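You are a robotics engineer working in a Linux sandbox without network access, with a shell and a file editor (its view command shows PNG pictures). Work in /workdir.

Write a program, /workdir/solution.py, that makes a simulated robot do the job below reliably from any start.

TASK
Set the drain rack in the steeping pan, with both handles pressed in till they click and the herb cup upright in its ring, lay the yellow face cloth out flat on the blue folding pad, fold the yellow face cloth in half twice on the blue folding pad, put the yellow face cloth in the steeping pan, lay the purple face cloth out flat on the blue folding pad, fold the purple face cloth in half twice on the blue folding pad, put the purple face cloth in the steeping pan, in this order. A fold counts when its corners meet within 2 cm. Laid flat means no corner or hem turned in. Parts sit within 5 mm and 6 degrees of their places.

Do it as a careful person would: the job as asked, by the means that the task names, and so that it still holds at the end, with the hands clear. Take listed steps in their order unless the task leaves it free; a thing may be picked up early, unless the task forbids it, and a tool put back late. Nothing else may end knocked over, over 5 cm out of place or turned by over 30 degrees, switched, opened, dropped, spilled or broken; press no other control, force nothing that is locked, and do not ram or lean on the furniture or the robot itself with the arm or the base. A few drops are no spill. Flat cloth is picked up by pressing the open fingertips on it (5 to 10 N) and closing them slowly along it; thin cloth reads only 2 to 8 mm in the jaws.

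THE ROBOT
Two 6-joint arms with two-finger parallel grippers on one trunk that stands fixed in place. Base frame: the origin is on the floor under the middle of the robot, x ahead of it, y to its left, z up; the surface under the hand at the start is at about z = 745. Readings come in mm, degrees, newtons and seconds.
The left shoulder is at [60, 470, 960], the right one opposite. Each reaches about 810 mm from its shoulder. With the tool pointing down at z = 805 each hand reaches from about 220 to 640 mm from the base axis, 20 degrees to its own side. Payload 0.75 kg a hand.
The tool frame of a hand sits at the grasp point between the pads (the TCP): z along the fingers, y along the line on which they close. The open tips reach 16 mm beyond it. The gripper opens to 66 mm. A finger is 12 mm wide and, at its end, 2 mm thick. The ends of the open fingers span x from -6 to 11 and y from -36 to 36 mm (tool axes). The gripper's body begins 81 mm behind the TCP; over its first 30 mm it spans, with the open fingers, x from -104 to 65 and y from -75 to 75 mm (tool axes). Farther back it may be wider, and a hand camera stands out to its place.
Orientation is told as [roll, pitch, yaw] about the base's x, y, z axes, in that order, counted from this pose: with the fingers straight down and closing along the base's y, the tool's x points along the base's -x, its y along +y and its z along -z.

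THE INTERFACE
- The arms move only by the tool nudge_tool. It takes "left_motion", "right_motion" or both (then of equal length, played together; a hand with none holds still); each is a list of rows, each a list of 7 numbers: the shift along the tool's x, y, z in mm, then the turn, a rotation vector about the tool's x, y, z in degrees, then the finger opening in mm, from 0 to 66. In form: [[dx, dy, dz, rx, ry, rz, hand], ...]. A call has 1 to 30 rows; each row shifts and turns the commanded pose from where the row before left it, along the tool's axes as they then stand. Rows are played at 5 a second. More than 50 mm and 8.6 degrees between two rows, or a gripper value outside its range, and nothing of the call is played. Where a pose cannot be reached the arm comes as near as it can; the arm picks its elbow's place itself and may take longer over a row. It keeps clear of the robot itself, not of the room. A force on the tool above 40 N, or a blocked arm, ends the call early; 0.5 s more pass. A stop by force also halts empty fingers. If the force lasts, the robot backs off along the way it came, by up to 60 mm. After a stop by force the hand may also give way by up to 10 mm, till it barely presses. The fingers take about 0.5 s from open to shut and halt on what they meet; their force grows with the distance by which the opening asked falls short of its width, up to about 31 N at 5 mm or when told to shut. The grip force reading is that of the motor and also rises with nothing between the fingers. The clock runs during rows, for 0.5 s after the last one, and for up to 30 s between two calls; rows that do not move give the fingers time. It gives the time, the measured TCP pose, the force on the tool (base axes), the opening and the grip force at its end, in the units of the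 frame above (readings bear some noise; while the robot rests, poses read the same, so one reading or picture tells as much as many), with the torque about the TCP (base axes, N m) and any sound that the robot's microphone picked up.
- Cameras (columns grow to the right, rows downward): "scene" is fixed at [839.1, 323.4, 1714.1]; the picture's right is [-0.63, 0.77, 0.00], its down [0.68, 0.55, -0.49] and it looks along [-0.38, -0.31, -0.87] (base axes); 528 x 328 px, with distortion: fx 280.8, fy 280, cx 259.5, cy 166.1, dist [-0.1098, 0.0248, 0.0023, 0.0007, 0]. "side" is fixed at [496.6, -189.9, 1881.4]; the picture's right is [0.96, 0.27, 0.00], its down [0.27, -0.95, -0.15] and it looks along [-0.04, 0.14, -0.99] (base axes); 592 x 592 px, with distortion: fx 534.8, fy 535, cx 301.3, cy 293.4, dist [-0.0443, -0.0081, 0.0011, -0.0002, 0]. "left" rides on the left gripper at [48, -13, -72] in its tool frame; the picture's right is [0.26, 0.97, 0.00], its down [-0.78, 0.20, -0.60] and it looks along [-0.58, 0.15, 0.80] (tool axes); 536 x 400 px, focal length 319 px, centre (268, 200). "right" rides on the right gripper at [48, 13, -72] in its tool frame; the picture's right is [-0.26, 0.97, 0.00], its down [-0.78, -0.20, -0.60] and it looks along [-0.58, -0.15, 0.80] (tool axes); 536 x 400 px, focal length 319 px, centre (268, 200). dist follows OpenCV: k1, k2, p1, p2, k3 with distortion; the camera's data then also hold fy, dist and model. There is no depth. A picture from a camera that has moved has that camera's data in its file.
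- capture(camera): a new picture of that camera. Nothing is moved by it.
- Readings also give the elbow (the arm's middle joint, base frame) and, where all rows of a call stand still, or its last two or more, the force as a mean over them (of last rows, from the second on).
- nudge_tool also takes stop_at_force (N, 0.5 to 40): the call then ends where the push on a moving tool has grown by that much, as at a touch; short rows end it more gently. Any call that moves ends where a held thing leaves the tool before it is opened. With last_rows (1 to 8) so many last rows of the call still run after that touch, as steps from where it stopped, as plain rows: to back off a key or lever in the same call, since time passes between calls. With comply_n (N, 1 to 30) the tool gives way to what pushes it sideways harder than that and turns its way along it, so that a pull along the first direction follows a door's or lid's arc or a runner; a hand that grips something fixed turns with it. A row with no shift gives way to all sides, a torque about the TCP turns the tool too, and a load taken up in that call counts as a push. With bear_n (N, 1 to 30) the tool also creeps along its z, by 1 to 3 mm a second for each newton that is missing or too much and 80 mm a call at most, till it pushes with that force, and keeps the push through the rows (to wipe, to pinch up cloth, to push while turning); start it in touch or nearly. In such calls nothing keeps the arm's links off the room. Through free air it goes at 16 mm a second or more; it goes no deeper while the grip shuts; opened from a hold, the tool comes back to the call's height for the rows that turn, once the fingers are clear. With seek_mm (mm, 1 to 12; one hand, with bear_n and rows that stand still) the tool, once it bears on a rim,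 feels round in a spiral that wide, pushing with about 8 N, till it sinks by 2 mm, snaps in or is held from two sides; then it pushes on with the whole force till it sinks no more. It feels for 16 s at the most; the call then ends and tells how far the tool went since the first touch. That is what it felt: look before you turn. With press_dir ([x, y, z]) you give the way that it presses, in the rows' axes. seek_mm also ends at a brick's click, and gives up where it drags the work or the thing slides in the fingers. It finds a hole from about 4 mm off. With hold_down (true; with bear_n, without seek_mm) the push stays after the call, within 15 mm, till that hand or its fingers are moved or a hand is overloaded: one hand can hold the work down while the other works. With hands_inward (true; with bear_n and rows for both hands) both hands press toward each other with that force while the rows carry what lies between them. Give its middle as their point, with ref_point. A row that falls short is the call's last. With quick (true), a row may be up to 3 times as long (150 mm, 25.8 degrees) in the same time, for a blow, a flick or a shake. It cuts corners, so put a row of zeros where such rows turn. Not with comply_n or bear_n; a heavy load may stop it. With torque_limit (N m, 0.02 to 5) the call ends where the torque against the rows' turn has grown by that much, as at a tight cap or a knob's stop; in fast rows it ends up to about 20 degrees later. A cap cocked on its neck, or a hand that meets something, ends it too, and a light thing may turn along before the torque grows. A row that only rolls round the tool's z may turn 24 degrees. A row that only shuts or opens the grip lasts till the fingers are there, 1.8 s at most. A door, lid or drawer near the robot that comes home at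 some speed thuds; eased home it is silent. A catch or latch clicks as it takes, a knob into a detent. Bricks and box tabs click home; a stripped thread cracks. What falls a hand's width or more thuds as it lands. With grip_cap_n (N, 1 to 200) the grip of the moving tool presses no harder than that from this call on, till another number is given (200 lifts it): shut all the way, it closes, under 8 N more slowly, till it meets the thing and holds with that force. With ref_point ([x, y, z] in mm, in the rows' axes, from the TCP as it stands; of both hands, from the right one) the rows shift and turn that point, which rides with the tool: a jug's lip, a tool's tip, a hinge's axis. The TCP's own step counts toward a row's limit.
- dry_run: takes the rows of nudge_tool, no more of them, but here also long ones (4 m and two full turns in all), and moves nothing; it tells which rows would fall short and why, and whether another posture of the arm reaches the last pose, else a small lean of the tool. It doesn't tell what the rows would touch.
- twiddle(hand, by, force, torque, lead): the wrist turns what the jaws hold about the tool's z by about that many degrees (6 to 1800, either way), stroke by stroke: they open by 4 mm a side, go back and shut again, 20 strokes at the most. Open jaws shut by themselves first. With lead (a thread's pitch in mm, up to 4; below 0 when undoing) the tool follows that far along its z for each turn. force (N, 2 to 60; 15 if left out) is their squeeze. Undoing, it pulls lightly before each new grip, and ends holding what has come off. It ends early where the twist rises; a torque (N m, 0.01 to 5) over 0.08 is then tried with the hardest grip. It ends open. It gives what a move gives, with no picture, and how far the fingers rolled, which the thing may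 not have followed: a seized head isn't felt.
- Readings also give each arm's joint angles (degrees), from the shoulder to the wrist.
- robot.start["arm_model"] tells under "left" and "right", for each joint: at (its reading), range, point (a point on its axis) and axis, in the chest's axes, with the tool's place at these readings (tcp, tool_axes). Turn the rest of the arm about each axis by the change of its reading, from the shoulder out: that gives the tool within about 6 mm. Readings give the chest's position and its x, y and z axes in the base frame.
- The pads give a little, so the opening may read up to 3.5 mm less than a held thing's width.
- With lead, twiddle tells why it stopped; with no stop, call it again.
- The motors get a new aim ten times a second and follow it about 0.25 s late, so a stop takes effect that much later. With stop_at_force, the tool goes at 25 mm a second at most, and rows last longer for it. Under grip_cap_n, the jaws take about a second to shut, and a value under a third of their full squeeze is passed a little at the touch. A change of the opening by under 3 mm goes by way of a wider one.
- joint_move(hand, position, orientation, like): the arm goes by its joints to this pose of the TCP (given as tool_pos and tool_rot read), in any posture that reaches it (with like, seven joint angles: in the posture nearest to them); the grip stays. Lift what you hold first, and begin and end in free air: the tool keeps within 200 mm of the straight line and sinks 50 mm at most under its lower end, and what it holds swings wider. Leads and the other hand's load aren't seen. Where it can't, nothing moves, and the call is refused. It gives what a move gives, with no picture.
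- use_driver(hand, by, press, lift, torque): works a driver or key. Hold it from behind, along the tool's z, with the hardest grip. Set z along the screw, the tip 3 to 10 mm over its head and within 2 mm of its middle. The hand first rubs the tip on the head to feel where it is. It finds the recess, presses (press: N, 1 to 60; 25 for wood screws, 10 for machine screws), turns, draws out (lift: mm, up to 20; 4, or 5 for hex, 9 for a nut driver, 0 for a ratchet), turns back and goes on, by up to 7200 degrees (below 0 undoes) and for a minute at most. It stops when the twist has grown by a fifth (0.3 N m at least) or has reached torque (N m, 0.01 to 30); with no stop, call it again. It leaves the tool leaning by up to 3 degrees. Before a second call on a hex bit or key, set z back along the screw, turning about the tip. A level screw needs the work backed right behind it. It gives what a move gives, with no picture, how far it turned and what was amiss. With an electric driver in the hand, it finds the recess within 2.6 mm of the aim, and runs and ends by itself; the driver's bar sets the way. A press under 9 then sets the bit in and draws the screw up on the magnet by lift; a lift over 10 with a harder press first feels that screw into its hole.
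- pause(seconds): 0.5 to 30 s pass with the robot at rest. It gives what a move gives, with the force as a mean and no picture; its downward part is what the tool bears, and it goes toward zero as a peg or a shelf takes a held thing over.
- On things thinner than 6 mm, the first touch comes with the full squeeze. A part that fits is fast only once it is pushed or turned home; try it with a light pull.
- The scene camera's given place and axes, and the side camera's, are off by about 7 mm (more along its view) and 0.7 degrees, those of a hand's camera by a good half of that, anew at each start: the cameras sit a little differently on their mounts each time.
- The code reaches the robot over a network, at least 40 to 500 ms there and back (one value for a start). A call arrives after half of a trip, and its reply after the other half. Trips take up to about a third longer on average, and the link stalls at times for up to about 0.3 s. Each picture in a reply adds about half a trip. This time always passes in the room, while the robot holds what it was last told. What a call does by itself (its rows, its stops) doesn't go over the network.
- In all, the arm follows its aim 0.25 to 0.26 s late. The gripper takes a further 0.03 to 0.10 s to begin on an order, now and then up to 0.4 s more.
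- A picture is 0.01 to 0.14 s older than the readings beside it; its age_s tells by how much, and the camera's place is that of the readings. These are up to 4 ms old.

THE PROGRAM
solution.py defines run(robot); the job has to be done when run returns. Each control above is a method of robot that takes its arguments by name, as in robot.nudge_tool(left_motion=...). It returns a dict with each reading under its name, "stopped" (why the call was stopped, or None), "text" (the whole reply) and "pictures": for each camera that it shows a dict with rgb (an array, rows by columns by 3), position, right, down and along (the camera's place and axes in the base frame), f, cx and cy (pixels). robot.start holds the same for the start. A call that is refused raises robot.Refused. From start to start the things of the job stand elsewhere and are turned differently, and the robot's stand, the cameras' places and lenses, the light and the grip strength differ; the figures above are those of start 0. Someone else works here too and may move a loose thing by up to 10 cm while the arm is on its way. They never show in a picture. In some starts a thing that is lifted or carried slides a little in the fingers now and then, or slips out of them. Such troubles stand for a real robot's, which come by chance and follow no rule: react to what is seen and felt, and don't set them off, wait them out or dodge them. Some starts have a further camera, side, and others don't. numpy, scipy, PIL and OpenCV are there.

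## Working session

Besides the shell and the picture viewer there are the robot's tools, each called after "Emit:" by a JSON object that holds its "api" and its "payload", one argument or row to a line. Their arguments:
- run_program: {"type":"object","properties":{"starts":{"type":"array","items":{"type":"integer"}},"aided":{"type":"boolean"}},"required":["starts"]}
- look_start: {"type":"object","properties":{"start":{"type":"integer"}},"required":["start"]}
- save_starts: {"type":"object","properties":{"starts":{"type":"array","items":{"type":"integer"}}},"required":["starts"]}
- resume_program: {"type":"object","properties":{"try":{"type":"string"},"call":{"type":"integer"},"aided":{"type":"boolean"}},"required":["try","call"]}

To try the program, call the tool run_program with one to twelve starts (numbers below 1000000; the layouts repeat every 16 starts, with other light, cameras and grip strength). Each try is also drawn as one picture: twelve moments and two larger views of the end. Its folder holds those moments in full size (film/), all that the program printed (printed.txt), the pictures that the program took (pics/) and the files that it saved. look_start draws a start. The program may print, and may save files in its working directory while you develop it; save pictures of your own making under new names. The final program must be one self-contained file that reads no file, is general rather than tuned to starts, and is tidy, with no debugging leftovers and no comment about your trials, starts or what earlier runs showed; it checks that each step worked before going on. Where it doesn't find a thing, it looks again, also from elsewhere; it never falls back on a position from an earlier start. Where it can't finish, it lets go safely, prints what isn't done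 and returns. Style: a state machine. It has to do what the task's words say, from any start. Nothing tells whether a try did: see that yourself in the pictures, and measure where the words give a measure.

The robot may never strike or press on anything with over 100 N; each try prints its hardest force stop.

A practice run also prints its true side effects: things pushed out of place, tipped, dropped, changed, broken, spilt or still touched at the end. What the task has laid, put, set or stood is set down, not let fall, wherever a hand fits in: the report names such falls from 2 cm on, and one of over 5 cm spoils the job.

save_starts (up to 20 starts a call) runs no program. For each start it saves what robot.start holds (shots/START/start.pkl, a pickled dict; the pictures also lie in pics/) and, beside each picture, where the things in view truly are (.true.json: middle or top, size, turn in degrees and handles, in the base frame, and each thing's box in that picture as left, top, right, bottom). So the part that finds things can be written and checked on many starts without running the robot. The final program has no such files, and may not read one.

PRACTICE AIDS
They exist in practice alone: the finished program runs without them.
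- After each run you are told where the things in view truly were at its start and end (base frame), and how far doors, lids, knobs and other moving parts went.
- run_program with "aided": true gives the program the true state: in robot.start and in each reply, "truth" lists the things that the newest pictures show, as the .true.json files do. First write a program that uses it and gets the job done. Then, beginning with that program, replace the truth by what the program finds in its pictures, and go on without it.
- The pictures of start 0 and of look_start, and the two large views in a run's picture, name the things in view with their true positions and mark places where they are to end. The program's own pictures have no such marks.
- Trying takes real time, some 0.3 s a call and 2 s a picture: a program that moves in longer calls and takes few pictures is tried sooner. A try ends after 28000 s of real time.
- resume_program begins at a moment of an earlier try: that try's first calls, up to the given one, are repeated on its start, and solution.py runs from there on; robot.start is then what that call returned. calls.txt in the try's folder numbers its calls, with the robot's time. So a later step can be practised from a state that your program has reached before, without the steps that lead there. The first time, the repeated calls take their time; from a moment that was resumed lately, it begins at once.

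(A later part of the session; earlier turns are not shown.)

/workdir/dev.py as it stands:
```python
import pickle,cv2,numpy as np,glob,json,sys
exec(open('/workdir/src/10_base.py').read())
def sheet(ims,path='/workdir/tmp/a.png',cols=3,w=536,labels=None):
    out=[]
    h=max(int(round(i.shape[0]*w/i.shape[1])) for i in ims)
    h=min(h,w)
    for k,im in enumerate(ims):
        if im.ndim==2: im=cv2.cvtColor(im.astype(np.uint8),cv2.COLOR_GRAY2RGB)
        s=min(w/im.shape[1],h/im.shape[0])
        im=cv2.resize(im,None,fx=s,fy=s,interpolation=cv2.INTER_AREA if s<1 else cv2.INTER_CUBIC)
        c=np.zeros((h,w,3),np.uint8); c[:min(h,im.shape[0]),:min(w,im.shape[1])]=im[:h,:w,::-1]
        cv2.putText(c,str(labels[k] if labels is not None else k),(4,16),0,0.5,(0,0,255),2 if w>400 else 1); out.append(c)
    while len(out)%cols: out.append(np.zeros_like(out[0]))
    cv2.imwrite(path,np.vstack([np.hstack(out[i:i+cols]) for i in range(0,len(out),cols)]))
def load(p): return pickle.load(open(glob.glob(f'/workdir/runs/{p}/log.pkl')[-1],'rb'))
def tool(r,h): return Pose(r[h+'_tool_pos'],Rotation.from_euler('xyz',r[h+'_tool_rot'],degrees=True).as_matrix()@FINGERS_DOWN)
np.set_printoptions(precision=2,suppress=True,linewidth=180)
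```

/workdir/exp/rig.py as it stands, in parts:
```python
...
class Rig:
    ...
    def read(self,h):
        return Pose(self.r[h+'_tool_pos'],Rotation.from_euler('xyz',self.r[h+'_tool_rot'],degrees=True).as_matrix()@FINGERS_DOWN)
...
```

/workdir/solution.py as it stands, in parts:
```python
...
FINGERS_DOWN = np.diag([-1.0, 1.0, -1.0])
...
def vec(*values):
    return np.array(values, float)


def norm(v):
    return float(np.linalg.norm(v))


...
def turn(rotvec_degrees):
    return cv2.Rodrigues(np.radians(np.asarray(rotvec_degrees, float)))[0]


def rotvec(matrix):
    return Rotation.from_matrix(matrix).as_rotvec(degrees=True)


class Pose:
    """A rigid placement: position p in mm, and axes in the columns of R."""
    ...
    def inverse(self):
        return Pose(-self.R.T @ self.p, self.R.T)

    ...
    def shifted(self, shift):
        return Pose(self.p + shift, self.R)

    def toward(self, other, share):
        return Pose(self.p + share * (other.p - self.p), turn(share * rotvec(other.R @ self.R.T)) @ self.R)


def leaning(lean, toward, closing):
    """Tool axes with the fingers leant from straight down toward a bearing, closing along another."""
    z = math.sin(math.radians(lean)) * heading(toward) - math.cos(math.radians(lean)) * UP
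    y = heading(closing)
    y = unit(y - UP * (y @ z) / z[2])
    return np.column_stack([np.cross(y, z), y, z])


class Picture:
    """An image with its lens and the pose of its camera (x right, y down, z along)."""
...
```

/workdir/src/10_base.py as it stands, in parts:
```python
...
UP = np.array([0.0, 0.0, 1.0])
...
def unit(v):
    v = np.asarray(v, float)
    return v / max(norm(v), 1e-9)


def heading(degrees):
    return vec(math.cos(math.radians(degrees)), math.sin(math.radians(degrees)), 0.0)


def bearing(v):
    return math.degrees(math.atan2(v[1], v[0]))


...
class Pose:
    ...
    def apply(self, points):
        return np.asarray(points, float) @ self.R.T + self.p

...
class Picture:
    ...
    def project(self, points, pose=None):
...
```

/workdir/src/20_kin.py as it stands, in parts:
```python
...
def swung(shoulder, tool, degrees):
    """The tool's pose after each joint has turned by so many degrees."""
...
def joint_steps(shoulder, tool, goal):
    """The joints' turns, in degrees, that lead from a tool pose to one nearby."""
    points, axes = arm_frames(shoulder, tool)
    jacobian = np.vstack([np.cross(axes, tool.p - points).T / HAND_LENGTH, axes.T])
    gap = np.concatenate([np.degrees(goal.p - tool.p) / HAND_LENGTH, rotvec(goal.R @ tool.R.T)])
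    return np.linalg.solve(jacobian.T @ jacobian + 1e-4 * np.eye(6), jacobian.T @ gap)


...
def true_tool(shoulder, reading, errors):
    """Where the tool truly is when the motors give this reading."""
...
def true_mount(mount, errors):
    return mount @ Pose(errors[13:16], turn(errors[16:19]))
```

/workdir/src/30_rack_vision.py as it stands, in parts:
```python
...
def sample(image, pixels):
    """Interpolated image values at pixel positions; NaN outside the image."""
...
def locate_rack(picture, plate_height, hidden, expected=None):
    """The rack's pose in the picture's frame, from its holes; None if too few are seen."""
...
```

```bash
cd /workdir; cat > src/25_body.py <<'EOF'


# ---------------------------------------------------------------- moving

OPEN = 66.0
FINGER_TIP = vec(7.7, 33.4, 17.0)
TIP_MIDDLE = vec(3.5, 0.0, 16.5)


class Hand:
    """One arm: what it reads, what it was told, and where it truly is."""

    def __init__(self, side, start):
        self.side = side
        self.sign = 1 if side == "left" else -1
        self.shoulder = vec(*start["arm_model"][side]["point"][1]) + start["chest position"]
        self.errors = np.zeros(len(ERROR_SPREAD))
        self.friction = vec(0.2, 1.0, 0.8, 0.25, 0.4, 0.4)
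        self.droop = np.zeros(6)
        self.take(start)
        self.command = self.reading
        self.mount = self.reading.inverse() @ Picture(start["pictures"][side]).pose
        self.asked = min(self.opening, OPEN)
        self.goal = self.pose

    def take(self, reply):
        angles = Rotation.from_euler("xyz", reply[self.side + "_tool_rot"], degrees=True)
        self.reading = Pose(reply[self.side + "_tool_pos"], angles.as_matrix() @ FINGERS_DOWN)
        self.opening = float(reply[self.side + "_opening"])
        self.force = vec(*reply.get(self.side + "_mean force", reply[self.side + "_ft_force"]))

    @property
    def pose(self):
        return true_tool(self.shoulder, self.reading, self.errors)

    def reading_for(self, pose):
        reading = pose
        for _ in range(4):
            found = true_tool(self.shoulder, reading, self.errors)
            reading = Pose(reading.p + pose.p - found.p, pose.R @ found.R.T @ reading.R)
        return reading

    def stretch(self, pose):
        """How far the wrist would be from the shoulder."""
        return norm(pose.p - HAND_LENGTH * pose.R[:, 2] - self.shoulder)

    def row_to(self, command, opening):
        step = self.command.inverse() @ command
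        shift, spin = step.p, rotvec(step.R)
        shift, spin = shift * min(1, 49.5 / max(norm(shift), 1)), spin * min(1, 8.5 / max(norm(spin), 1))
        self.command = self.command @ Pose(shift, turn(spin))
        self.asked = float(np.clip(opening, 0, OPEN))
        return [*map(float, shift), *map(float, spin), self.asked]

    def commands(self, poses, ease):
        """Commands that lead each joint by its friction, and at last let it rest where it is wanted."""
        result, before = [], self.reading
        for pose in poses:
            wanted = self.reading_for(pose)
            steps = joint_steps(self.shoulder, before, wanted)
            if np.abs(steps).max() > 0.02 or not result:
                self.way = np.clip(steps / 0.08, -1, 1)
            result.append(swung(self.shoulder, wanted, self.droop + self.friction * self.way))
            before = wanted
        self.goal = poses[-1]
        return result + ([result[-1], swung(self.shoulder, before, self.droop)] if ease else [])


class Body:
    """Both arms and the cameras."""

    def __init__(self, robot):
        self.robot = robot
        self.left, self.right = Hand("left", robot.start), Hand("right", robot.start)
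        self.hands = (self.left, self.right)
        self.fixed = {name: Pose(np.zeros(3), np.eye(3)) for name in ("scene", "side") if name in robot.start["pictures"]}
        self.heard = ""

    def other(self, hand):
        return self.right if hand is self.left else self.left

    def play(self, rows, **options):
        """Play rows for each hand named; tells why they were stopped, if they were."""
        for first in range(0, len(next(iter(rows.values()))), 30):
            motions = {hand.side + "_motion": part[first:first + 30] for hand, part in rows.items()}
            reply = self.robot.nudge_tool(**motions, **options)
            self.heard += reply["text"]
            for hand in self.hands:
                hand.take(reply)
            if reply["stopped"]:
                for hand in rows:
                    hand.command, hand.goal = hand.reading, hand.pose
                return reply["stopped"]
        return None

    def travel(self, ways, speed=170.0, spin=30.0, opening=None, ease=True, **options):
        """Lead each hand through its poses; the hands keep in step."""
        starts = {hand: hand.pose for hand in ways}
        tracks = {hand: [] for hand in ways}
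        for leg in range(max(map(len, ways.values()))):
            ends = {hand: way[min(leg, len(way) - 1)] for hand, way in ways.items()}
            seconds = max(max(norm(ends[hand].p - starts[hand].p) / speed,
                              norm(rotvec(ends[hand].R @ starts[hand].R.T)) / spin) for hand in ways)
            count = max(1, math.ceil(5 * seconds))
            for hand in ways:
                tracks[hand] += [starts[hand].toward(ends[hand], (i + 1) / count) for i in range(count)]
            starts = ends
        rows = {hand: [hand.row_to(command, hand.asked if opening is None else opening)
                       for command in hand.commands(track, ease)] for hand, track in tracks.items()}
        return self.play(rows, **options)

    def go(self, hand, *poses, **options):
        return self.travel({hand: poses}, **options)

    def grip(self, hands, opening, seconds=0.2, **options):
        count = max(1, round(5 * seconds))
        return self.play({hand: [hand.row_to(hand.command, width) for width in np.linspace(hand.asked, opening, count + 1)[1:]]
                          for hand in hands}, **options)

    def look(self, source):
        """A new picture from a hand or a fixed camera, placed in the true frame."""
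        if isinstance(source, str):
            picture = Picture(self.robot.capture(camera=source)["pictures"][source])
            picture.pose = picture.pose @ self.fixed[source]
            return picture
        picture = Picture(self.robot.capture(camera=source.side)["pictures"][source.side])
        source.reading = picture.reading = picture.pose @ source.mount.inverse()
        picture.pose = source.pose @ true_mount(source.mount, source.errors)
        return picture
EOF
cat > exp/hook.py <<'EOF'

import pickle, time, json, os, sys
_LOG=open('dev.log','w',buffering=1)
def say(*a):
    print(*[np.round(x,1).tolist() if isinstance(x,(np.ndarray,float,np.floating)) else x for x in a],file=_LOG)
class Spy:
    def __init__(self,robot):
        self._r=robot; self.start=robot.start; self.Refused=robot.Refused; self.n=0; self.last=robot.start; self.t0=time.time()
    def __getattr__(self,name):
        def f(**kw):
            r=getattr(self._r,name)(**kw); self.n+=1
            if 'clock' in r: self.last=r
            self.truth=r.get('truth',getattr(self,'truth',None))
            extra=[l for l in r['text'].split('\n') if not l.startswith(('left_','right_','chest','clock','right joints','left joints','taken'))]
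            if extra or r.get('stopped'): say('   #',self.n,name,r.get('clock'),r.get('stopped'),extra)
            return r
        return f
_look=Body.look; _np=[0]
def _look2(self,source,tag=''):
    p=_look(self,source); _np[0]+=1; p.n=self.robot.n
    os.makedirs('P',exist_ok=True)
    d=dict(rgb=cv2.imencode('.png',p.rgb)[1],p=p.pose.p,R=p.pose.R,K=p.K,dist=p.dist,cam=source if isinstance(source,str) else source.side,tag=tag or getattr(self,'tag',''),truth=self.robot.truth,
           hands={h.side:dict(p=h.pose.p,R=h.pose.R,rp=h.reading.p,rR=h.reading.R,opening=h.opening,errors=h.errors,mp=h.mount.p,mR=h.mount.R) for h in self.hands},clock=self.robot.last['clock'],real=time.time()-self.robot.t0)
    pickle.dump(d,open('P/%04d.pkl'%self.robot.n,'wb'))
    return p
Body.look=_look2
def things(b,name): return [t for t in (b.robot.truth or b.robot.start['truth']) if t['name']==name]
def show(b,h,tag=''):
    say(f'[{b.robot.n}] t={b.robot.last["clock"]} real={time.time()-b.robot.t0:.0f}',tag,h.side,'pos',h.pose.p,'err',h.pose.p-h.goal.p,'F',h.force,'open',h.opening,'ff',b.robot.last[h.side+'_finger_force'])
EOF
cat > exp/e2.py <<'EOF'
def run(robot):
    b=Body(Spy(robot)); rng=np.random.default_rng(2); out=[]
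    for k in range(36):
        if k%6==0:
            T={h:Pose([rng.uniform(380,520),h.sign*rng.uniform(170,300),rng.uniform(870,930)],leaning(rng.uniform(0,30),-h.sign*25,90-h.sign*rng.uniform(0,50))) for h in b.hands}
        elif k%6 in (1,2):
            T={h:T[h].shifted(rng.uniform(-25,25,3)) for h in b.hands}
        elif k%6==5:
            T={h:T[h].shifted(rng.uniform(-3,3,3)) for h in b.hands}
        before={h:h.reading for h in b.hands}
        b.travel({h:[T[h]] for h in b.hands})
        for h in b.hands:
            e=joint_steps(h.shoulder,h.reading,T[h])
            rec=dict(k=k,h=h.side,way=h.way,step=joint_steps(h.shoulder,before[h],T[h]),e=e,pe=T[h].p-h.reading.p,F=h.force,p=T[h].p)
            out.append(rec)
        if k%6==2:
            b.grip(b.hands,66,3)
            for h,rec in zip(b.hands,out[-2:]): rec['late']=joint_steps(h.shoulder,h.reading,T[h])
    pickle.dump(out,open('out.pkl','wb'))
EOF
cat > ex.sh <<'EOF'
#!/bin/bash
cat src/[1-8]*.py exp/hook.py "$@" > solution.py; python3 -m py_compile solution.py; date
EOF
./ex.sh exp/e2.py
```

```text
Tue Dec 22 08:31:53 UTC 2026
```

Emit:
{"api": "run_program", "payload": {
  "starts": [1,2,3]
}}

```text
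start 1: the program ran to its end; ended at 78 s after 42 calls; force stops 0; side effects: none; picture: runs/005_start1/film.png
truly, at the start (base frame, mm): drain rack middle [525.0, -59.0, 765.0], turned 135.0 degrees; herb cup middle [299.0, -431.0, 774.0], turned -85.0 degrees; lifting handle middle [352.0, -553.0, 778.0], turned 76.0 degrees; lifting handle middle [313.0, -21.0, 782.0], turned -112.0 degrees; face cloth middle [333.0, 266.0, 768.0], its own corners [[323.0, 336.0, 748.0], [282.0, 244.0, 748.0], [408.0, 188.0, 748.0], [339.0, 369.0, 763.0]], 25% lying open; blue folding pad top [445.0, -45.0, 749.0], turned 90.0 degrees; pan top [495.0, -380.0, 749.0], turned -90.0 degrees; face cloth middle [550.0, 310.0, 767.0], its own corners [[584.0, 310.0, 749.0], [512.0, 231.0, 748.0], [556.0, 407.0, 777.0], [545.0, 449.0, 751.0]], 26% lying open; steeping pan middle [495.0, -380.0, 770.0], turned -90.0 degrees
truly, at the end (base frame, mm): drain rack middle [525.0, -59.0, 765.0], turned 135.0 degrees; herb cup middle [299.0, -431.0, 774.0], turned -85.0 degrees; lifting handle middle [352.0, -553.0, 778.0], turned 76.0 degrees; lifting handle middle [313.0, -21.0, 782.0], turned -112.0 degrees; face cloth middle [333.0, 266.0, 768.0], its own corners [[323.0, 336.0, 748.0], [282.0, 244.0, 748.0], [408.0, 188.0, 748.0], [339.0, 369.0, 763.0]], 25% lying open; blue folding pad top [445.0, -45.0, 749.0], turned 90.0 degrees; pan top [495.0, -380.0, 749.0], turned -90.0 degrees; face cloth middle [550.0, 310.0, 767.0], its own corners [[584.0, 310.0, 749.0], [512.0, 231.0, 748.0], [556.0, 407.0, 777.0], [545.0, 449.0, 751.0]], 26% lying open; steeping pan middle [495.0, -380.0, 770.0], turned -90.0 degrees

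start 2: the program ran to its end; ended at 74 s after 42 calls; force stops 0; side effects: none; picture: runs/005_start2/film.png
truly, at the start (base frame, mm): drain rack middle [459.0, 98.0, 765.0], turned -29.0 degrees; herb cup middle [327.0, -447.0, 774.0], turned -171.0 degrees; lifting handle middle [333.0, -128.0, 782.0], turned 121.0 degrees; lifting handle middle [465.0, -129.0, 782.0], turned 109.0 degrees; face cloth middle [320.0, 406.0, 769.0], its own corners [[282.0, 462.0, 748.0], [261.0, 360.0, 752.0], [402.0, 369.0, 748.0], [250.0, 465.0, 748.0]], 25% lying open; blue folding pad top [445.0, 55.0, 749.0], turned 90.0 degrees; pan top [495.0, -280.0, 749.0], turned -90.0 degrees; face cloth middle [538.0, 433.0, 767.0], its own corners [[571.0, 429.0, 748.0], [490.0, 358.0, 750.0], [550.0, 529.0, 776.0], [559.0, 572.0, 751.0]], 26% lying open; steeping pan middle [495.0, -280.0, 770.0], turned -90.0 degrees
truly, at the end (base frame, mm): drain rack middle [459.0, 98.0, 765.0], turned -29.0 degrees; herb cup middle [327.0, -447.0, 774.0], turned -171.0 degrees; lifting handle middle [333.0, -128.0, 782.0], turned 121.0 degrees; lifting handle middle [465.0, -129.0, 782.0], turned 109.0 degrees; face cloth middle [320.0, 406.0, 769.0], its own corners [[282.0, 462.0, 748.0], [261.0, 360.0, 752.0], [402.0, 369.0, 748.0], [250.0, 465.0, 748.0]], 25% lying open; blue folding pad top [445.0, 55.0, 749.0], turned 90.0 degrees; pan top [495.0, -280.0, 749.0], turned -90.0 degrees; face cloth middle [538.0, 433.0, 767.0], its own corners [[571.0, 429.0, 748.0], [490.0, 358.0, 750.0], [550.0, 529.0, 776.0], [559.0, 572.0, 751.0]], 26% lying open; steeping pan middle [495.0, -280.0, 770.0], turned -90.0 degrees

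start 3: the program ran to its end; ended at 87 s after 42 calls; force stops 0; side effects: none; picture: runs/005_start3/film.png
truly, at the start (base frame, mm): drain rack middle [528.0, -43.0, 765.0], turned 170.0 degrees; herb cup middle [307.0, -530.0, 774.0], turned -162.0 degrees; lifting handle middle [338.0, -245.0, 782.0], turned 118.0 degrees; lifting handle middle [365.0, -59.0, 782.0], turned 112.0 degrees; face cloth middle [376.0, 252.0, 770.0], its own corners [[358.0, 321.0, 748.0], [312.0, 230.0, 750.0], [461.0, 172.0, 748.0], [334.0, 346.0, 763.0]], 23% lying open; blue folding pad top [445.0, -95.0, 749.0], turned 90.0 degrees; pan top [495.0, -430.0, 749.0], turned -90.0 degrees; face cloth middle [582.0, 292.0, 768.0], its own corners [[616.0, 292.0, 748.0], [555.0, 207.0, 751.0], [561.0, 385.0, 776.0], [568.0, 432.0, 752.0]], 25% lying open; steeping pan middle [495.0, -430.0, 770.0], turned -90.0 degrees
truly, at the end (base frame, mm): drain rack middle [528.0, -43.0, 765.0], turned 170.0 degrees; herb cup middle [307.0, -530.0, 774.0], turned -162.0 degrees; lifting handle middle [338.0, -245.0, 782.0], turned 118.0 degrees; lifting handle middle [365.0, -59.0, 782.0], turned 112.0 degrees; face cloth middle [376.0, 252.0, 770.0], its own corners [[358.0, 321.0, 748.0], [312.0, 230.0, 750.0], [461.0, 172.0, 748.0], [334.0, 346.0, 763.0]], 23% lying open; blue folding pad top [445.0, -95.0, 749.0], turned 90.0 degrees; pan top [495.0, -430.0, 749.0], turned -90.0 degrees; face cloth middle [582.0, 292.0, 768.0], its own corners [[616.0, 292.0, 748.0], [555.0, 207.0, 751.0], [561.0, 385.0, 776.0], [568.0, 432.0, 752.0]], 25% lying open; steeping pan middle [495.0, -430.0, 770.0], turned -90.0 degrees
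```

```bash
cd /workdir; cat > tmp/t10.py <<'EOF'
from dev import *
for d in sorted(glob.glob('runs/*/out.pkl'))[-3:]:
    O=pickle.load(open(d,'rb'))
    for h in('left','right'):
        o=[r for r in O if r['h']==h]; W=np.array([r['way'] for r in o]); E=np.array([r['e'] for r in o]); S=np.array([r['step'] for r in o])
        print(d,h,'pos err by kind',[np.mean([norm(r['pe']) for r in o if r['k']%6==k]).round(1) for k in range(6)])
        for j in range(6):
            m=(abs(W[:,j])>.99)&(abs(S[:,j])>1); k=np.polyfit(W[m,j],E[m,j],1); print('   j',j,m.sum(),'extra friction, bias',k,'res %.2f'%(E[m,j]-np.polyval(k,W[m,j])).std())
for r in o[:18]: print(r['k'],'step',r['step'],'e',r['e'],r['pe'].round(1),r.get('late',''))
EOF
./py tmp/t10.py
```

```text
runs/005_start1/out.pkl left pos err by kind [np.float64(3.7), np.float64(3.2), np.float64(2.8), np.float64(3.0), np.float64(2.9), np.float64(3.7)]
   j 0 13 extra friction, bias [-0.01 -0.09] res 0.12
   j 1 12 extra friction, bias [ 0.23 -0.39] res 0.16
   j 2 15 extra friction, bias [-0.15 -0.13] res 0.16
   j 3 10 extra friction, bias [-0.11  0.66] res 0.24
   j 4 13 extra friction, bias [-0.07  0.1 ] res 0.13
   j 5 14 extra friction, bias [-0.08 -0.4 ] res 0.25
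runs/005_start1/out.pkl right pos err by kind [np.float64(3.4), np.float64(2.4), np.float64(3.9), np.float64(2.7), np.float64(2.5), np.float64(2.0)]
   j 0 14 extra friction, bias [0.02 0.1 ] res 0.12
   j 1 16 extra friction, bias [ 0.17 -0.3 ] res 0.20
   j 2 18 extra friction, bias [-0.18 -0.1 ] res 0.13
   j 3 4 extra friction, bias [ 0.03 -0.65] res 0.07
   j 4 17 extra friction, bias [-0.1   0.02] res 0.18
   j 5 14 extra friction, bias [-0.08  0.37] res 0.22
runs/005_start2/out.pkl left pos err by kind [np.float64(2.8), np.float64(2.5), np.float64(2.8), np.float64(3.5), np.float64(2.5), np.float64(3.2)]
   j 0 13 extra friction, bias [ 0.01 -0.01] res 0.11
   j 1 14 extra friction, bias [ 0.2  -0.36] res 0.31
   j 2 16 extra friction, bias [-0.06  0.02] res 0.15
   j 3 9 extra friction, bias [0.03 0.36] res 0.19
   j 4 12 extra friction, bias [-0.02 -0.19] res 0.13
   j 5 16 extra friction, bias [-0.12 -0.26] res 0.31
runs/005_start2/out.pkl right pos err by kind [np.float64(4.4), np.float64(3.6), np.float64(4.4), np.float64(3.0), np.float64(1.9), np.float64(2.3)]
   j 0 14 extra friction, bias [-0.03  0.12] res 0.17
   j 1 16 extra friction, bias [ 0.32 -0.12] res 0.21
   j 2 19 extra friction, bias [-0.21 -0.33] res 0.25
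   j 3 4 extra friction, bias [-0.05 -0.75] res 0.08
   j 4 16 extra friction, bias [-0.07  0.16] res 0.24
   j 5 14 extra friction, bias [-0.18  0.41] res 0.22
runs/005_start3/out.pkl left pos err by kind [np.float64(2.4), np.float64(2.0), np.float64(2.5), np.float64(1.8), np.float64(3.1), np.float64(1.8)]
   j 0 14 extra friction, bias [-0.02 -0.07] res 0.07
   j 1 11 extra friction, bias [ 0.06 -0.19] res 0.21
   j 2 16 extra friction, bias [-0.12 -0.12] res 0.14
   j 3 11 extra friction, bias [-0.13  0.51] res 0.26
   j 4 13 extra friction, bias [0.04 0.13] res 0.19
   j 5 13 extra friction, bias [-0.07 -0.31] res 0.20
runs/005_start3/out.pkl right pos err by kind [np.float64(3.1), np.float64(1.8), np.float64(3.3), np.float64(3.1), np.float64(2.3), np.float64(2.3)]
   j 0 14 extra friction, bias [-0.02  0.06] res 0.09
   j 1 16 extra friction, bias [ 0.11 -0.16] res 0.21
   j 2 18 extra friction, bias [-0.17 -0.18] res 0.18
   j 3 3 extra friction, bias [-0.02 -0.27] res 0.09
   j 4 16 extra friction, bias [-0.05  0.14] res 0.21
   j 5 14 extra friction, bias [-0.11  0.14] res 0.19
0 step [ -8.51  10.91   9.75  -4.94 -28.31 -40.74] e [ 0.16 -0.09  0.17 -0.3  -0.05  0.18] [-0.8  0.1 -0.1] 
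1 step [-0.79  0.28 -1.85 -0.12  1.59 -0.88] e [ 0.14 -0.01 -0.03 -0.07 -0.12  0.15] [-0.   1.2  0.4] 
2 step [ 0.37 -3.25  5.44 -0.14 -2.35  0.44] e [-0.03 -0.75  0.04 -0.05  0.04 -0.03] [0.8 0.1 6.2] [-0.01 -0.73  0.04 -0.05  0.02 -0.02]
3 step [-0.01 -0.73  0.04 -0.05  0.02 -0.02] e [-0.02 -0.66 -0.01 -0.15 -0.   -0.08] [1.2 0.  5.7] 
4 step [-0.02 -0.66 -0.01 -0.15 -0.   -0.08] e [-0.03 -0.62  0.24 -0.07 -0.28  0.07] [ 0.7 -0.1  4.2] 
5 step [-0.22 -0.35 -0.46 -0.03  0.14 -0.14] e [ 0.12 -0.29  0.28 -0.09 -0.05  0.23] [-1.2  0.1  1.1] 
6 step [-5.91 -6.77  9.37 -0.1  -9.98 -2.58] e [-0.11 -0.51 -0.43 -0.21  0.19  0.01] [ 2.9 -0.3  6.6] 
7 step [ 1.49  1.59 -3.83 -0.75  1.49  1.92] e [ 0.06 -0.14  0.06 -0.44 -0.18  0.32] [ 0.7 -0.4  1. ] 
8 step [-1.35 -2.11  8.15 -0.02 -6.3  -1.27] e [ 0.22 -0.45 -0.6  -0.51  0.39  0.56] [2.5 1.9 6.6] [ 0.19 -0.45 -0.4  -0.5   0.29  0.53]
9 step [ 0.19 -0.45 -0.4  -0.5   0.29  0.53] e [ 0.06 -0.45  0.06 -0.38  0.14  0.41] [ 0.1 -0.4  3.3] 
10 step [ 0.06 -0.45  0.06 -0.38  0.14  0.41] e [ 0.01 -0.44  0.01 -0.35 -0.32  0.44] [1.9 0.1 3.9] 
11 step [-0.19 -0.47 -0.57 -0.27  0.29  0.19] e [ 0.07 -0.42  0.2  -0.23 -0.04 -0.09] [-0.4 -0.2  2.5] 
12 step [ 5.47 -5.86  5.61  0.45 14.84 -7.08] e [ 0.03 -0.28 -0.29 -0.3  -0.16  0.43] [2.7 0.9 3.3] 
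13 step [-0.4  -1.54 -3.15 -0.31  3.96  0.02] e [ 0.12 -0.24  0.08 -0.08  0.17  0.01] [-1.   0.1  1.3] 
14 step [ 2.82  3.02 -2.02 -0.11 -0.98  2.72] e [-0.03 -0.18  0.21 -0.09  0.09 -0.14] [-0.8 -1.2  0.4] [-0.03 -0.13  0.11 -0.09  0.14 -0.14]
15 step [-0.03 -0.13  0.11 -0.09  0.14 -0.14] e [-0.1  -0.08 -0.48  0.22  0.01 -0.05] [2.4 1.6 2.9] 
16 step [-0.1  -0.08 -0.48  0.22  0.01 -0.05] e [-0.03 -0.08  0.31  0.01 -0.1   0.11] [-1.  -1.  -0.8] 
17 step [ 0.34 -0.15  0.05  0.01  0.23  0.48] e [ 0.02 -0.13 -0.11 -0.16 -0.05  0.34] [1.  0.3 1.5] 
```

```bash
cd /workdir; cat > tmp/t11.py <<'EOF'
from dev import *
exec(open('/workdir/src/30_rack_vision.py').read())
S={}
def truth(s):
    T={}
    for f in sorted(glob.glob(f'shots/{s}/pics/*.true.json')):
        for t in json.load(open(f))['things']: T[(t['name'],tuple(t.get('centre',t.get('top'))))]=t
    return list(T.values())
if __name__=='__main__':
  for s in range(32):
    st=pickle.load(open(f'shots/{s}/start.pkl','rb')); T=truth(s)
    g=lambda n:[t for t in T if t['name']==n]
    cl=sorted(g('face cloth'),key=lambda t:t['centre'][0]); pad=np.array(g('blue folding pad')[0]['top']); rk=g('drain rack')[0]
    RP=Pose(rk['centre'],turn([0,0,rk['yaw']]))
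    rng=np.random.default_rng(0); U=rng.uniform(-1,1,(400,3))*[1,1,0]
    pp=pad+U*170; pp=pp[(abs(RP.inverse().apply(pp)[:,:2])>[125,165]).any(1)]
    sets=dict(yellow=cl[0]['centre']+U*25,purple=cl[1]['centre']+U*25,pad=pp,rack=RP.apply(U*[30,10,0]+[-55,115,-6]),table=vec(800,0,745)+U*[40,300,0],wood=vec(500,-800,745)+U*60,cup=g('herb cup')[0]['centre']+U*6)
    for cam in ('scene','side'):
        pic=Picture(st['pictures'][cam])
        for k,P in sets.items():
            c=sample(pic.rgb,pic.project(P)); c=c[~np.isnan(c[:,0])]
            if len(c)>20: S.setdefault(k,[]).append(np.median(c,0))
  for k,v in S.items():
    v=np.array(v)+1; hsv=cv2.cvtColor((v/256).astype(np.float32)[None],cv2.COLOR_RGB2HSV)[0]; q=[0,5,50,95,100]
    print(k,len(v),'H',np.percentile(hsv[:,0],q).round(),'S',np.percentile(hsv[:,1],q),'V',np.percentile(hsv[:,2],q),'R/G',np.percentile(np.log(v[:,0]/v[:,1]),q),'B/G',np.percentile(np.log(v[:,2]/v[:,1]),q))
EOF
./py tmp/t11.py
```

```text
yellow 64 H [40. 42. 45. 48. 54.] S [0.41 0.82 0.88 0.92 0.95] V [0.19 0.36 0.53 0.68 0.76] R/G [0.04 0.18 0.25 0.31 0.37] B/G [-2.6  -2.37 -1.87 -1.5  -0.48]
purple 64 H [271. 274. 287. 296. 305.] S [0.37 0.39 0.41 0.45 0.49] V [0.24 0.28 0.33 0.42 0.48] R/G [0.36 0.39 0.44 0.49 0.54] B/G [0.46 0.5  0.53 0.61 0.68]
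pad 64 H [180. 191. 197. 202. 207.] S [0.25 0.27 0.34 0.42 0.44] V [0.28 0.3  0.35 0.41 0.44] R/G [-0.41 -0.38 -0.31 -0.26 -0.24] B/G [0.   0.05 0.1  0.15 0.22]
rack 64 H [36. 41. 49. 64. 69.] S [0.1  0.15 0.22 0.28 0.31] V [0.19 0.68 0.83 0.95 1.  ] R/G [-0.02 -0.01  0.04  0.09  0.13] B/G [-0.27 -0.25 -0.21 -0.17 -0.09]
table 64 H [ 39.  45.  58.  90. 125.] S [0.04 0.12 0.17 0.22 0.26] V [0.41 0.43 0.5  0.59 0.66] R/G [-0.07 -0.06  0.01  0.05  0.1 ] B/G [-0.24 -0.22 -0.18 -0.12 -0.04]
wood 35 H [34. 35. 37. 41. 41.] S [0.48 0.5  0.55 0.59 0.6 ] V [0.58 0.6  0.71 0.86 0.96] R/G [0.18 0.18 0.23 0.28 0.29] B/G [-0.65 -0.64 -0.56 -0.48 -0.46]
cup 64 H [ 46.  73.  90. 103. 108.] S [0.18 0.35 0.5  0.76 0.86] V [0.1  0.14 0.27 0.38 0.48] R/G [-0.87 -0.68 -0.29 -0.06  0.12] B/G [-1.97 -1.42 -0.66 -0.43 -0.2 ]
```

```bash
cd /workdir; python3 - <<'EOF'
import re
s=open('src/25_body.py').read()
s=s.replace("""        self.friction = vec(0.2, 1.0, 0.8, 0.25, 0.4, 0.4)
        self.droop = np.zeros(6)
""","""        self.friction = FRICTION.copy()
        self.droop = vec(0, -0.25, -0.1, 0, 0.05, 0)
        self.way = np.zeros(6)
""")
s=s.replace("""TIP_MIDDLE = vec(3.5, 0.0, 16.5)
""","""TIP_MIDDLE = vec(3.5, 0.0, 16.5)
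FRICTION = vec(0.18, 1.15, 0.62, 0.2, 0.33, 0.28)
LONGEST = 588.0
""")
s=s.replace("""

class Body:""","""
    def learn(self):
        \"\"\"After a free move, correct each joint's lead by what it fell short.\"\"\"
        short = np.clip(joint_steps(self.shoulder, self.reading, self.reading_for(self.goal)), -1, 1)
        self.droop = np.clip(self.droop + 0.4 * short, -2.5, 2.5)
        self.friction = np.clip(self.friction + 0.3 * short * self.way, 0.3 * FRICTION, 2 * FRICTION)

    def aim(self, point, lean, toward=0.0, twist=0.0):
        \"\"\"Tool axes at a point: leant away from the shoulder, that lean swung by toward, the tool turned by twist.\"\"\"
        outward = bearing(point - self.shoulder)
        return turn(heading(outward + toward + 90) * -lean) @ turn(UP * (outward + twist)) @ FINGERS_DOWN

    def viewpoint(self, point, distance, lean=0.0, toward=0.0, twist=0.0):
        \"\"\"A pose from which the camera sees a point between the fingertips, leant more if the arm is too short.\"\"\"
        sight = unit(TIP_MIDDLE - self.mount.p)
        while True:
            R = self.aim(point, lean, toward, twist)
            pose = Pose(point - R @ (self.mount.p + sight * distance), R)
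            if self.stretch(pose) < LONGEST - 10 or lean > 60:
                return pose
            lean, toward = lean + 2, toward * 0.95


class Body:""")
s=s.replace("ease=True, **options):\n        \"\"\"Lead","ease=True, free=True, **options):\n        \"\"\"Lead")
s=s.replace("""        return self.play(rows, **options)

    def go(self, hand, *poses, **options):
        return self.travel({hand: poses}, **options)
""","""        stopped = self.play(rows, **options)
        if ease and free and not stopped:
            for hand in ways:
                hand.learn()
        return stopped

    def go(self, hand, *poses, **options):
        return self.travel({hand: poses}, **options)

    def settle(self, goals, within=1.0, tries=4):
        \"\"\"Repeat the last bit of a free move until the hands are where they should be.\"\"\"
        for _ in range(tries):
            off = {hand: [pose] for hand, pose in goals.items() if norm(hand.pose.p - pose.p) > within}
            if not off:
                break
            self.travel(off)

    def reset(self, hand, pose):
        \"\"\"Go to a pose in free air by the joints, which also tells the command exactly.\"\"\"
        command = hand.reading_for(pose)
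        angles = Rotation.from_matrix(command.R @ FINGERS_DOWN).as_euler("xyz", degrees=True)
        reply = self.robot.joint_move(hand=hand.side, position=command.p.tolist(), orientation=angles.tolist())
        for each in self.hands:
            each.take(reply)
        hand.command, hand.goal = (hand.reading, hand.pose) if reply["stopped"] else (command, pose)
""")
open('src/25_body.py','w').write(s)
EOF
cat > tmp/t12.py <<'EOF'
from dev import *
for f in('20_kin','25_body','30_rack_vision'): exec(open(f'/workdir/src/{f}.py').read())
st=pickle.load(open('shots/0/start.pkl','rb')); h=Hand('right',st)
rng=np.random.default_rng(0)
def jac(f):
    f0=f(np.zeros(19)); return np.array([(f(np.eye(19)[i]*1e-2)-f0)/1e-2 for i in range(19)]).T
def obsJ(T,rack):
    def f(x):
        C=true_tool(h.shoulder,T,x)@true_mount(h.mount,x); C0=T@h.mount; e=C@C0.inverse()
        return np.r_[e.apply(rack)-rack,rotvec(e.R)*3]/0.25
    J=jac(f); return np.hstack([J,-np.eye(6)[:,[0,1,2,3,4,5]]*np.r_[1,1,1,3,3,3]/0.25])
racks=[vec(520,40,759),vec(450,-30,759)]
tests=[Pose(p,h.aim(vec(*p),l,0,t)) for p,l,t in(([310,-400,800],0,0),([330,-100,800],0,0),([420,-330,800],0,60),([620,-330,800],15,0),([600,-150,750],30,-30),([600,0,750],40,20),([400,50,750],25,0),([400,0,1000],45,0))]
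TJ=[jac(lambda x:true_tool(h.shoulder,T,x).p) for T in tests]
cands=[(d,l,o,t) for d in(200,280,400) for l in(0,15,30,45) for o in((0,) if l==0 else(-70,-35,0,35,70)) for t in(-70,-35,0,35,70)]
good=[];I=[]
for c in cands:
    Ts=[h.viewpoint(r,*c) for r in racks]
    if all(T.p[2]>850 and T.p[0]>240 and (T.R@unit(TIP_MIDDLE-h.mount.p))[2]<-0.55 for T in Ts):
        good.append(c); I.append([(lambda J:J.T@J)(obsJ(T,r)) for T,r in zip(Ts,racks)])
I=np.array(I); print(len(good))
P0=np.diag(1/np.r_[ERROR_SPREAD[:13],.4,.4,.6,ERROR_SPREAD[16:],.01,.01,.01,.01,.01,.01]**2)
TJ=np.vstack(TJ)
def score(idx): return np.sqrt(np.mean([np.trace(TJ@np.linalg.inv(P0+I[list(idx),k].sum(0))[:19,:19]@TJ.T)/8 for k in(0,1)]))
for n in(3,4,5,6,8):
    idx=list(rng.choice(len(good),n))
    for it in range(3):
        for k in range(n): idx[k]=min(range(len(good)),key=lambda j:score(idx[:k]+[j]+idx[k+1:]))
    print(n,'%.2f'%score(idx),[good[i] for i in idx])
for S in([(400,0,0,0),(280,15,70,35),(200,30,35,35),(200,30,-35,-35),(280,15,-70,-35),(200,0,0,0)],):
    print(score([good.index(c) for c in S if c in good]),[c in good for c in S])
EOF
timeout 250 ./py tmp/t12.py
```

```text
116
3 0.92 [(400, 45, 70, 0), (200, 0, 0, -70), (400, 45, -35, 70)]
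4 0.76 [(400, 45, 70, 0), (400, 45, -35, 70), (280, 30, -70, 0), (400, 15, 70, 70)]
5 0.67 [(400, 45, -35, 70), (280, 45, -70, 35), (400, 45, 70, 0), (400, 15, 70, 70), (200, 0, 0, -70)]
6 0.62 [(400, 45, 70, -70), (280, 15, 70, 70), (280, 45, -70, 35), (400, 45, -35, 70), (280, 30, -35, -70), (400, 45, 70, 0)]
8 0.55 [(400, 45, 35, -35), (400, 45, 70, -70), (280, 45, 70, 0), (400, 15, 70, 70), (280, 45, -70, 35), (200, 0, 0, -70), (400, 15, -70, -35), (400, 45, -35, 70)]
1.4213914908677625 [True, True, False, False, True, False]
```

```bash
cd /workdir; cat > src/35_colour.py <<'EOF'


# ---------------------------------------------------------------- colours and top views

TABLE_Z, PAD_Z = 745.0, 749.0
PAD_HALF = vec(185.0, 190.0)


def tints(rgb):
    """Red over green and blue over green as logarithms, and the brightness."""
    rgb = np.asarray(rgb, np.float32) + 3
    return np.log(rgb[..., 0] / rgb[..., 1]), np.log(rgb[..., 2] / rgb[..., 1]), rgb.max(-1) - 3


def likeness(rgb, colour):
    """How surely each pixel has the colour: above zero for yes."""
    red, blue, bright = tints(rgb)
    if colour == "yellow":
        margin = np.minimum((-blue - 0.98) / 0.5, (red + 0.08) / 0.2)
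    elif colour == "purple":
        margin = np.minimum((blue - 0.25) / 0.25, (red - 0.12) / 0.25)
    elif colour == "blue":
        margin = np.minimum((blue - red - 0.12) / 0.25, np.minimum(-red - 0.1, blue + 0.12) / 0.12)
    else:
        margin = np.minimum((-red - 0.14) / 0.2, (-blue - 0.4) / 0.2)
    return np.clip(np.minimum(margin, (bright - 14) / 10), -1, 1)


class Chart:
    """A grid of level cells over a part of the table; rows go with y and columns with x."""

    def __init__(self, centre, half, step):
        self.step = step
        self.origin = np.asarray(centre[:2], float) - half
        size = (2 * np.ones(2) * half / step).astype(int) + 1
        self.xy = self.origin + step * np.dstack(np.meshgrid(np.arange(size[0]), np.arange(size[1])))

    def points(self, z):
        return np.dstack([self.xy, np.full(self.xy.shape[:2], z)])

    def view(self, picture, z):
        return sample(picture.rgb, picture.project(self.points(z)))

    def cell(self, points):
        return (np.asarray(points)[..., :2] - self.origin) / self.step

    def place(self, cells):
        return self.origin + self.step * np.asarray(cells, float)


WORKTOP = Chart(vec(545, 0), vec(325, 700), 4.0)


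def largest(mask):
    count, labels, stats, _ = cv2.connectedComponentsWithStats(mask.astype(np.uint8))
    return labels == 1 + np.argmax(stats[1:, 4]) if count > 1 else np.zeros(mask.shape, bool)


def disc(radius):
    return cv2.getStructuringElement(cv2.MORPH_ELLIPSE, (2 * int(radius) + 1,) * 2)


def opened(mask, radius):
    return cv2.morphologyEx(mask.astype(np.uint8), cv2.MORPH_OPEN, disc(radius)) > 0


def rough_pad(picture):
    """The middle of the blue patch on the worktop, or None."""
    blue = opened(likeness(np.nan_to_num(WORKTOP.view(picture, PAD_Z)), "blue") > 0.2, 2)
    blue &= WORKTOP.xy[..., 0] > 265
    patch = largest(cv2.dilate(blue.astype(np.uint8), disc(12))) & blue
    if patch.sum() * WORKTOP.step ** 2 < 15000:
        return None
    xy = WORKTOP.xy[patch]
    return np.append(np.percentile(xy, [1, 99], axis=0).mean(0), PAD_Z)
EOF
cat > src/40_calib.py <<'EOF'


# ---------------------------------------------------------------- calibration

CALIBRATION_VIEWS = ((230, 0, 0, -65), (390, 45, 60, 0), (390, 15, 60, 60), (390, 45, -35, 60), (300, 42, -65, 30))


def see_rack(picture, height, expected=None):
    found = locate_rack(picture, height + PLATE_Z, picture.rgb.max(2) < 45, expected)
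    return None if found is None else found[0]


def fingertip_pixels(hand, pictures):
    """Where the two open fingertips end in a hand's pictures, or None without a bright ground behind them."""
    bright = np.max([picture.rgb[..., :2].mean(2) for picture in pictures], 0).astype(np.float32)
    tips = []
    for side in (-1, 1):
        u, v = pictures[0].project(FINGER_TIP * (1, side, 1), hand.mount).round().astype(int)
        crop = cv2.resize(bright[v - 45:v + 45, u - 45:u + 45], None, fx=4, fy=4)
        low, high = np.percentile(crop, [10, 75])
        if high < 1.6 * low:
            return None
        rows, columns = np.nonzero(largest(crop < low + 0.3 * (high - low)))
        lead = -0.45 * side * columns - 0.9 * rows
        foremost = lead > lead.max() - 1.5
        tips.append((vec(columns[foremost].mean(), rows[foremost].mean()) + 0.5) / 4 + (u - 45.5, v - 45.5))
    return np.array(tips)


def fit_arms(hands, sights, tips, moved_at=None):
    """Both arms' errors and the rack's pose that best explain the sights; also each sight's misfit.

    A sight is (hand, picture, rack as seen from the camera). The rack may have been moved before sight moved_at.
    """
    size = len(ERROR_SPREAD)
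    firsts = [sights[0]] + ([sights[moved_at]] if moved_at else [])
    guesses = [picture.pose @ seen for _, picture, seen in firsts]
    guesses = [Pose(vec(*guess.p[:2], PAD_Z), turn(UP * bearing(guess.R[:, 0]))) for guess in guesses]
    both_tips = FINGER_TIP * np.array([[1, -1, 1], [1, 1, 1]])

    def unpack(x):
        changes = x[2 * size:].reshape(-1, 6)
        racks = [guess @ Pose(change[:3], turn(change[3:])) for guess, change in zip(guesses, changes)]
        return dict(zip(hands, x[:2 * size].reshape(2, size))), racks, changes

    def misfits(x):
        errors, racks, changes = unpack(x)
        mounts = {hand: true_mount(hand.mount, errors[hand]) for hand in hands}
        parts = []
        for index, (hand, picture, seen) in enumerate(sights):
            rack = racks[1 if moved_at and index >= moved_at else 0]
            found = true_tool(hand.shoulder, picture.reading, errors[hand]) @ mounts[hand] @ seen
            parts += [(found.p - rack.p) / 0.4, rotvec(found.R @ rack.R.T) / 0.1]
        for hand, pixels in tips.items():
            parts.append((sights[0][1].project(both_tips, mounts[hand]) - pixels).ravel() / 1.5)
        parts += [errors[hand] / ERROR_SPREAD for hand in hands]
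        parts.append((changes / vec(200, 200, 0.7, 0.3, 0.3, 30)).ravel())
        return np.concatenate(parts)

    start = np.concatenate([hand.errors for hand in hands] + [np.zeros(6 * len(guesses))])
    fit = least_squares(misfits, start, method="lm", max_nfev=5 * (len(start) + 1), ftol=1e-3)
    errors, racks, _ = unpack(fit.x)
    return 2 * fit.cost, errors, racks[-1], np.linalg.norm(fit.fun[:6 * len(sights)].reshape(-1, 6), axis=1)


def calibrate(hands, sights):
    """Set the arms' errors from the sights and give the rack's pose; None if the sights don't agree."""
    tips = {hand: fingertip_pixels(hand, [picture for who, picture, _ in sights if who is hand]) for hand in hands}
    tips = {hand: pixels for hand, pixels in tips.items() if pixels is not None}
    best = fit_arms(hands, sights, tips)
    if best[0] > 250:
        others = [fit_arms(hands, sights, tips, index) for index in range(1, len(sights))]
        others += [fit_arms(hands, sights[:index] + sights[index + 1:], tips) for index in range(len(sights))]
        best = min(others, key=lambda fit: fit[0])
    if best[0] > 600:
        return None
    for hand in hands:
        hand.errors = best[1][hand]
    return best[2]


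def parked(hand):
    """A pose high at the hand's own side, clear of the pad and of the cameras' views."""
    point = vec(300, hand.sign * 330, 1060)
    return Pose(point, hand.aim(point, 15))


def gather_sights(body, hand, target):
    """Look at the rack from several sides."""
    sights = []
    for distance, lean, toward, twist in ((380, 10, 0, 0),) + CALIBRATION_VIEWS:
        body.go(hand, hand.viewpoint(target, distance, lean, -hand.sign * toward, -hand.sign * twist), speed=200, spin=36)
        picture = body.look(hand)
        rack = see_rack(picture, PAD_Z)
        if rack is not None:
            target = np.append(rack.p[:2], PAD_Z + PLATE_Z)
            sights.append((hand, picture, picture.pose.inverse() @ rack))
    return sights, target
EOF
cat >> exp/hook.py <<'EOF'
def full_calib(b):
    for h in b.hands: b.reset(h,parked(h)); show(b,h,'reset')
    target=rough_pad(b.look('scene')); say('pad',target); S=[]
    for h in (b.right,b.left):
        s,target=gather_sights(b,h,target); S+=s; say(h.side,len(s)); b.go(h,parked(h),speed=200,spin=36)
    t=time.time(); rack=calibrate(b.hands,S); say('calib',time.time()-t,rack.p,rotvec(rack.R))
    tips={hand: fingertip_pixels(hand, [picture for who, picture, _ in S if who is hand]) for hand in b.hands}
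    f=fit_arms(b.hands,S,tips); say(f[0],f[3])
    for h in b.hands: say(h.errors)
    return rack
def cloth(b,k):
    return sorted(things(b,'face cloth'),key=lambda t:t['centre'][0])[k]
def tip_pose(point,R): return Pose(point-R@TIP_MIDDLE,R)
EOF
cat > exp/e3.py <<'EOF'
def run(robot):
    b=Body(Spy(robot)); rack=full_calib(b); L,R=b.left,b.right
    b.look('side'); c=cloth(b,0); say(c)
    p=vec(*c['centre']); p[2]=748
    A=L.aim(p,0,0,0)
    b.go(L,tip_pose(p+UP*100,A)); b.look(L); show(b,L,'above')
    for z in (30,15,5,0):
        b.go(L,tip_pose(p+UP*z,A),free=False,ease=False,speed=60); show(b,L,f'z{z}')
    b.look(L)
    b.grip([L],0,1.6); show(b,L,'closed'); b.look(L)
    b.go(L,tip_pose(p+UP*150,A)); show(b,L,'up'); b.look('scene'); b.look(L)
    q=vec(450,130,1200)
    b.go(L,tip_pose(vec(p[0],p[1],1050),A),tip_pose(q,L.aim(q,45))); show(b,L,'high'); b.look('scene'); b.look('side'); say(b.robot.truth)
    r=vec(380,-180,1000)
    b.go(R,Pose(r,R.aim(r,55,20,0))); show(b,R); b.look(R); b.look(L)
    b.grip([L],0,2); b.look(R); say(b.robot.truth)
EOF
./ex.sh exp/e3.py
```

```text
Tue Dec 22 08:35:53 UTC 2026
```

Emit:
{"api": "run_program", "payload": {
  "starts": [0,1],
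  "aided": true
}}

```text
start 0: the program ran to its end; ended at 118 s after 50 calls; force stops 0; side effects: yellow cloth is still touched; picture: runs/006_start0/film.png
truly, at the start (base frame, mm): drain rack middle [526.0, 46.0, 765.0], turned -60.0 degrees; herb cup middle [312.0, -481.0, 774.0], turned 107.0 degrees; lifting handle middle [356.0, -207.0, 778.0], turned 152.0 degrees; lifting handle middle [312.0, -378.0, 778.0], turned 94.0 degrees; face cloth middle [409.0, 358.0, 769.0], its own corners [[385.0, 430.0, 748.0], [337.0, 342.0, 749.0], [484.0, 290.0, 748.0], [389.0, 449.0, 789.0]], 25% lying open; blue folding pad top [495.0, 5.0, 749.0], turned 90.0 degrees; pan top [545.0, -330.0, 749.0], turned -90.0 degrees; face cloth middle [676.0, 386.0, 767.0], its own corners [[699.0, 387.0, 748.0], [670.0, 303.0, 784.0], [753.0, 466.0, 748.0], [652.0, 498.0, 748.0]], 33% lying open; steeping pan middle [545.0, -330.0, 770.0], turned -90.0 degrees
truly, at the end (base frame, mm): drain rack middle [526.0, 46.0, 765.0], turned -60.0 degrees; herb cup middle [312.0, -481.0, 774.0], turned 107.0 degrees; lifting handle middle [356.0, -207.0, 778.0], turned 152.0 degrees; lifting handle middle [312.0, -378.0, 778.0], turned 94.0 degrees; face cloth middle [467.0, 117.0, 1153.0], its own corners [[545.0, 133.0, 1109.0], [507.0, 80.0, 1024.0], [486.0, 54.0, 1093.0], [489.0, 173.0, 1182.0]], 17% lying open; blue folding pad top [495.0, 5.0, 749.0], turned 90.0 degrees; pan top [545.0, -330.0, 749.0], turned -90.0 degrees; face cloth middle [676.0, 386.0, 767.0], its own corners [[699.0, 387.0, 748.0], [670.0, 303.0, 784.0], [753.0, 466.0, 748.0], [652.0, 498.0, 748.0]], 33% lying open; steeping pan middle [545.0, -330.0, 770.0], turned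 -90.0 degrees

start 1: the program ran to its end; ended at 74 s after 50 calls; force stops 0; side effects: yellow cloth is still touched; picture: runs/006_start1/film.png
truly, at the start (base frame, mm): drain rack middle [525.0, -59.0, 765.0], turned 135.0 degrees; herb cup middle [299.0, -431.0, 774.0], turned -85.0 degrees; lifting handle middle [352.0, -553.0, 778.0], turned 76.0 degrees; lifting handle middle [313.0, -21.0, 782.0], turned -112.0 degrees; face cloth middle [333.0, 266.0, 768.0], its own corners [[323.0, 336.0, 748.0], [282.0, 244.0, 748.0], [408.0, 188.0, 748.0], [339.0, 369.0, 763.0]], 25% lying open; blue folding pad top [445.0, -45.0, 749.0], turned 90.0 degrees; pan top [495.0, -380.0, 749.0], turned -90.0 degrees; face cloth middle [550.0, 310.0, 767.0], its own corners [[584.0, 310.0, 749.0], [512.0, 231.0, 748.0], [556.0, 407.0, 777.0], [545.0, 449.0, 751.0]], 26% lying open; steeping pan middle [495.0, -380.0, 770.0], turned -90.0 degrees
truly, at the end (base frame, mm): drain rack middle [525.0, -59.0, 765.0], turned 135.0 degrees; herb cup middle [299.0, -431.0, 774.0], turned -85.0 degrees; lifting handle middle [352.0, -553.0, 778.0], turned 76.0 degrees; lifting handle middle [313.0, -21.0, 782.0], turned -112.0 degrees; face cloth middle [457.0, 128.0, 1172.0], its own corners [[522.0, 140.0, 1103.0], [424.0, 107.0, 1113.0], [505.0, 68.0, 1092.0], [476.0, 195.0, 1145.0]], 15% lying open; blue folding pad top [445.0, -45.0, 749.0], turned 90.0 degrees; pan top [495.0, -380.0, 749.0], turned -90.0 degrees; face cloth middle [550.0, 310.0, 767.0], its own corners [[584.0, 310.0, 749.0], [512.0, 231.0, 748.0], [556.0, 407.0, 777.0], [545.0, 449.0, 751.0]], 26% lying open; steeping pan middle [495.0, -380.0, 770.0], turned -90.0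 degrees
```

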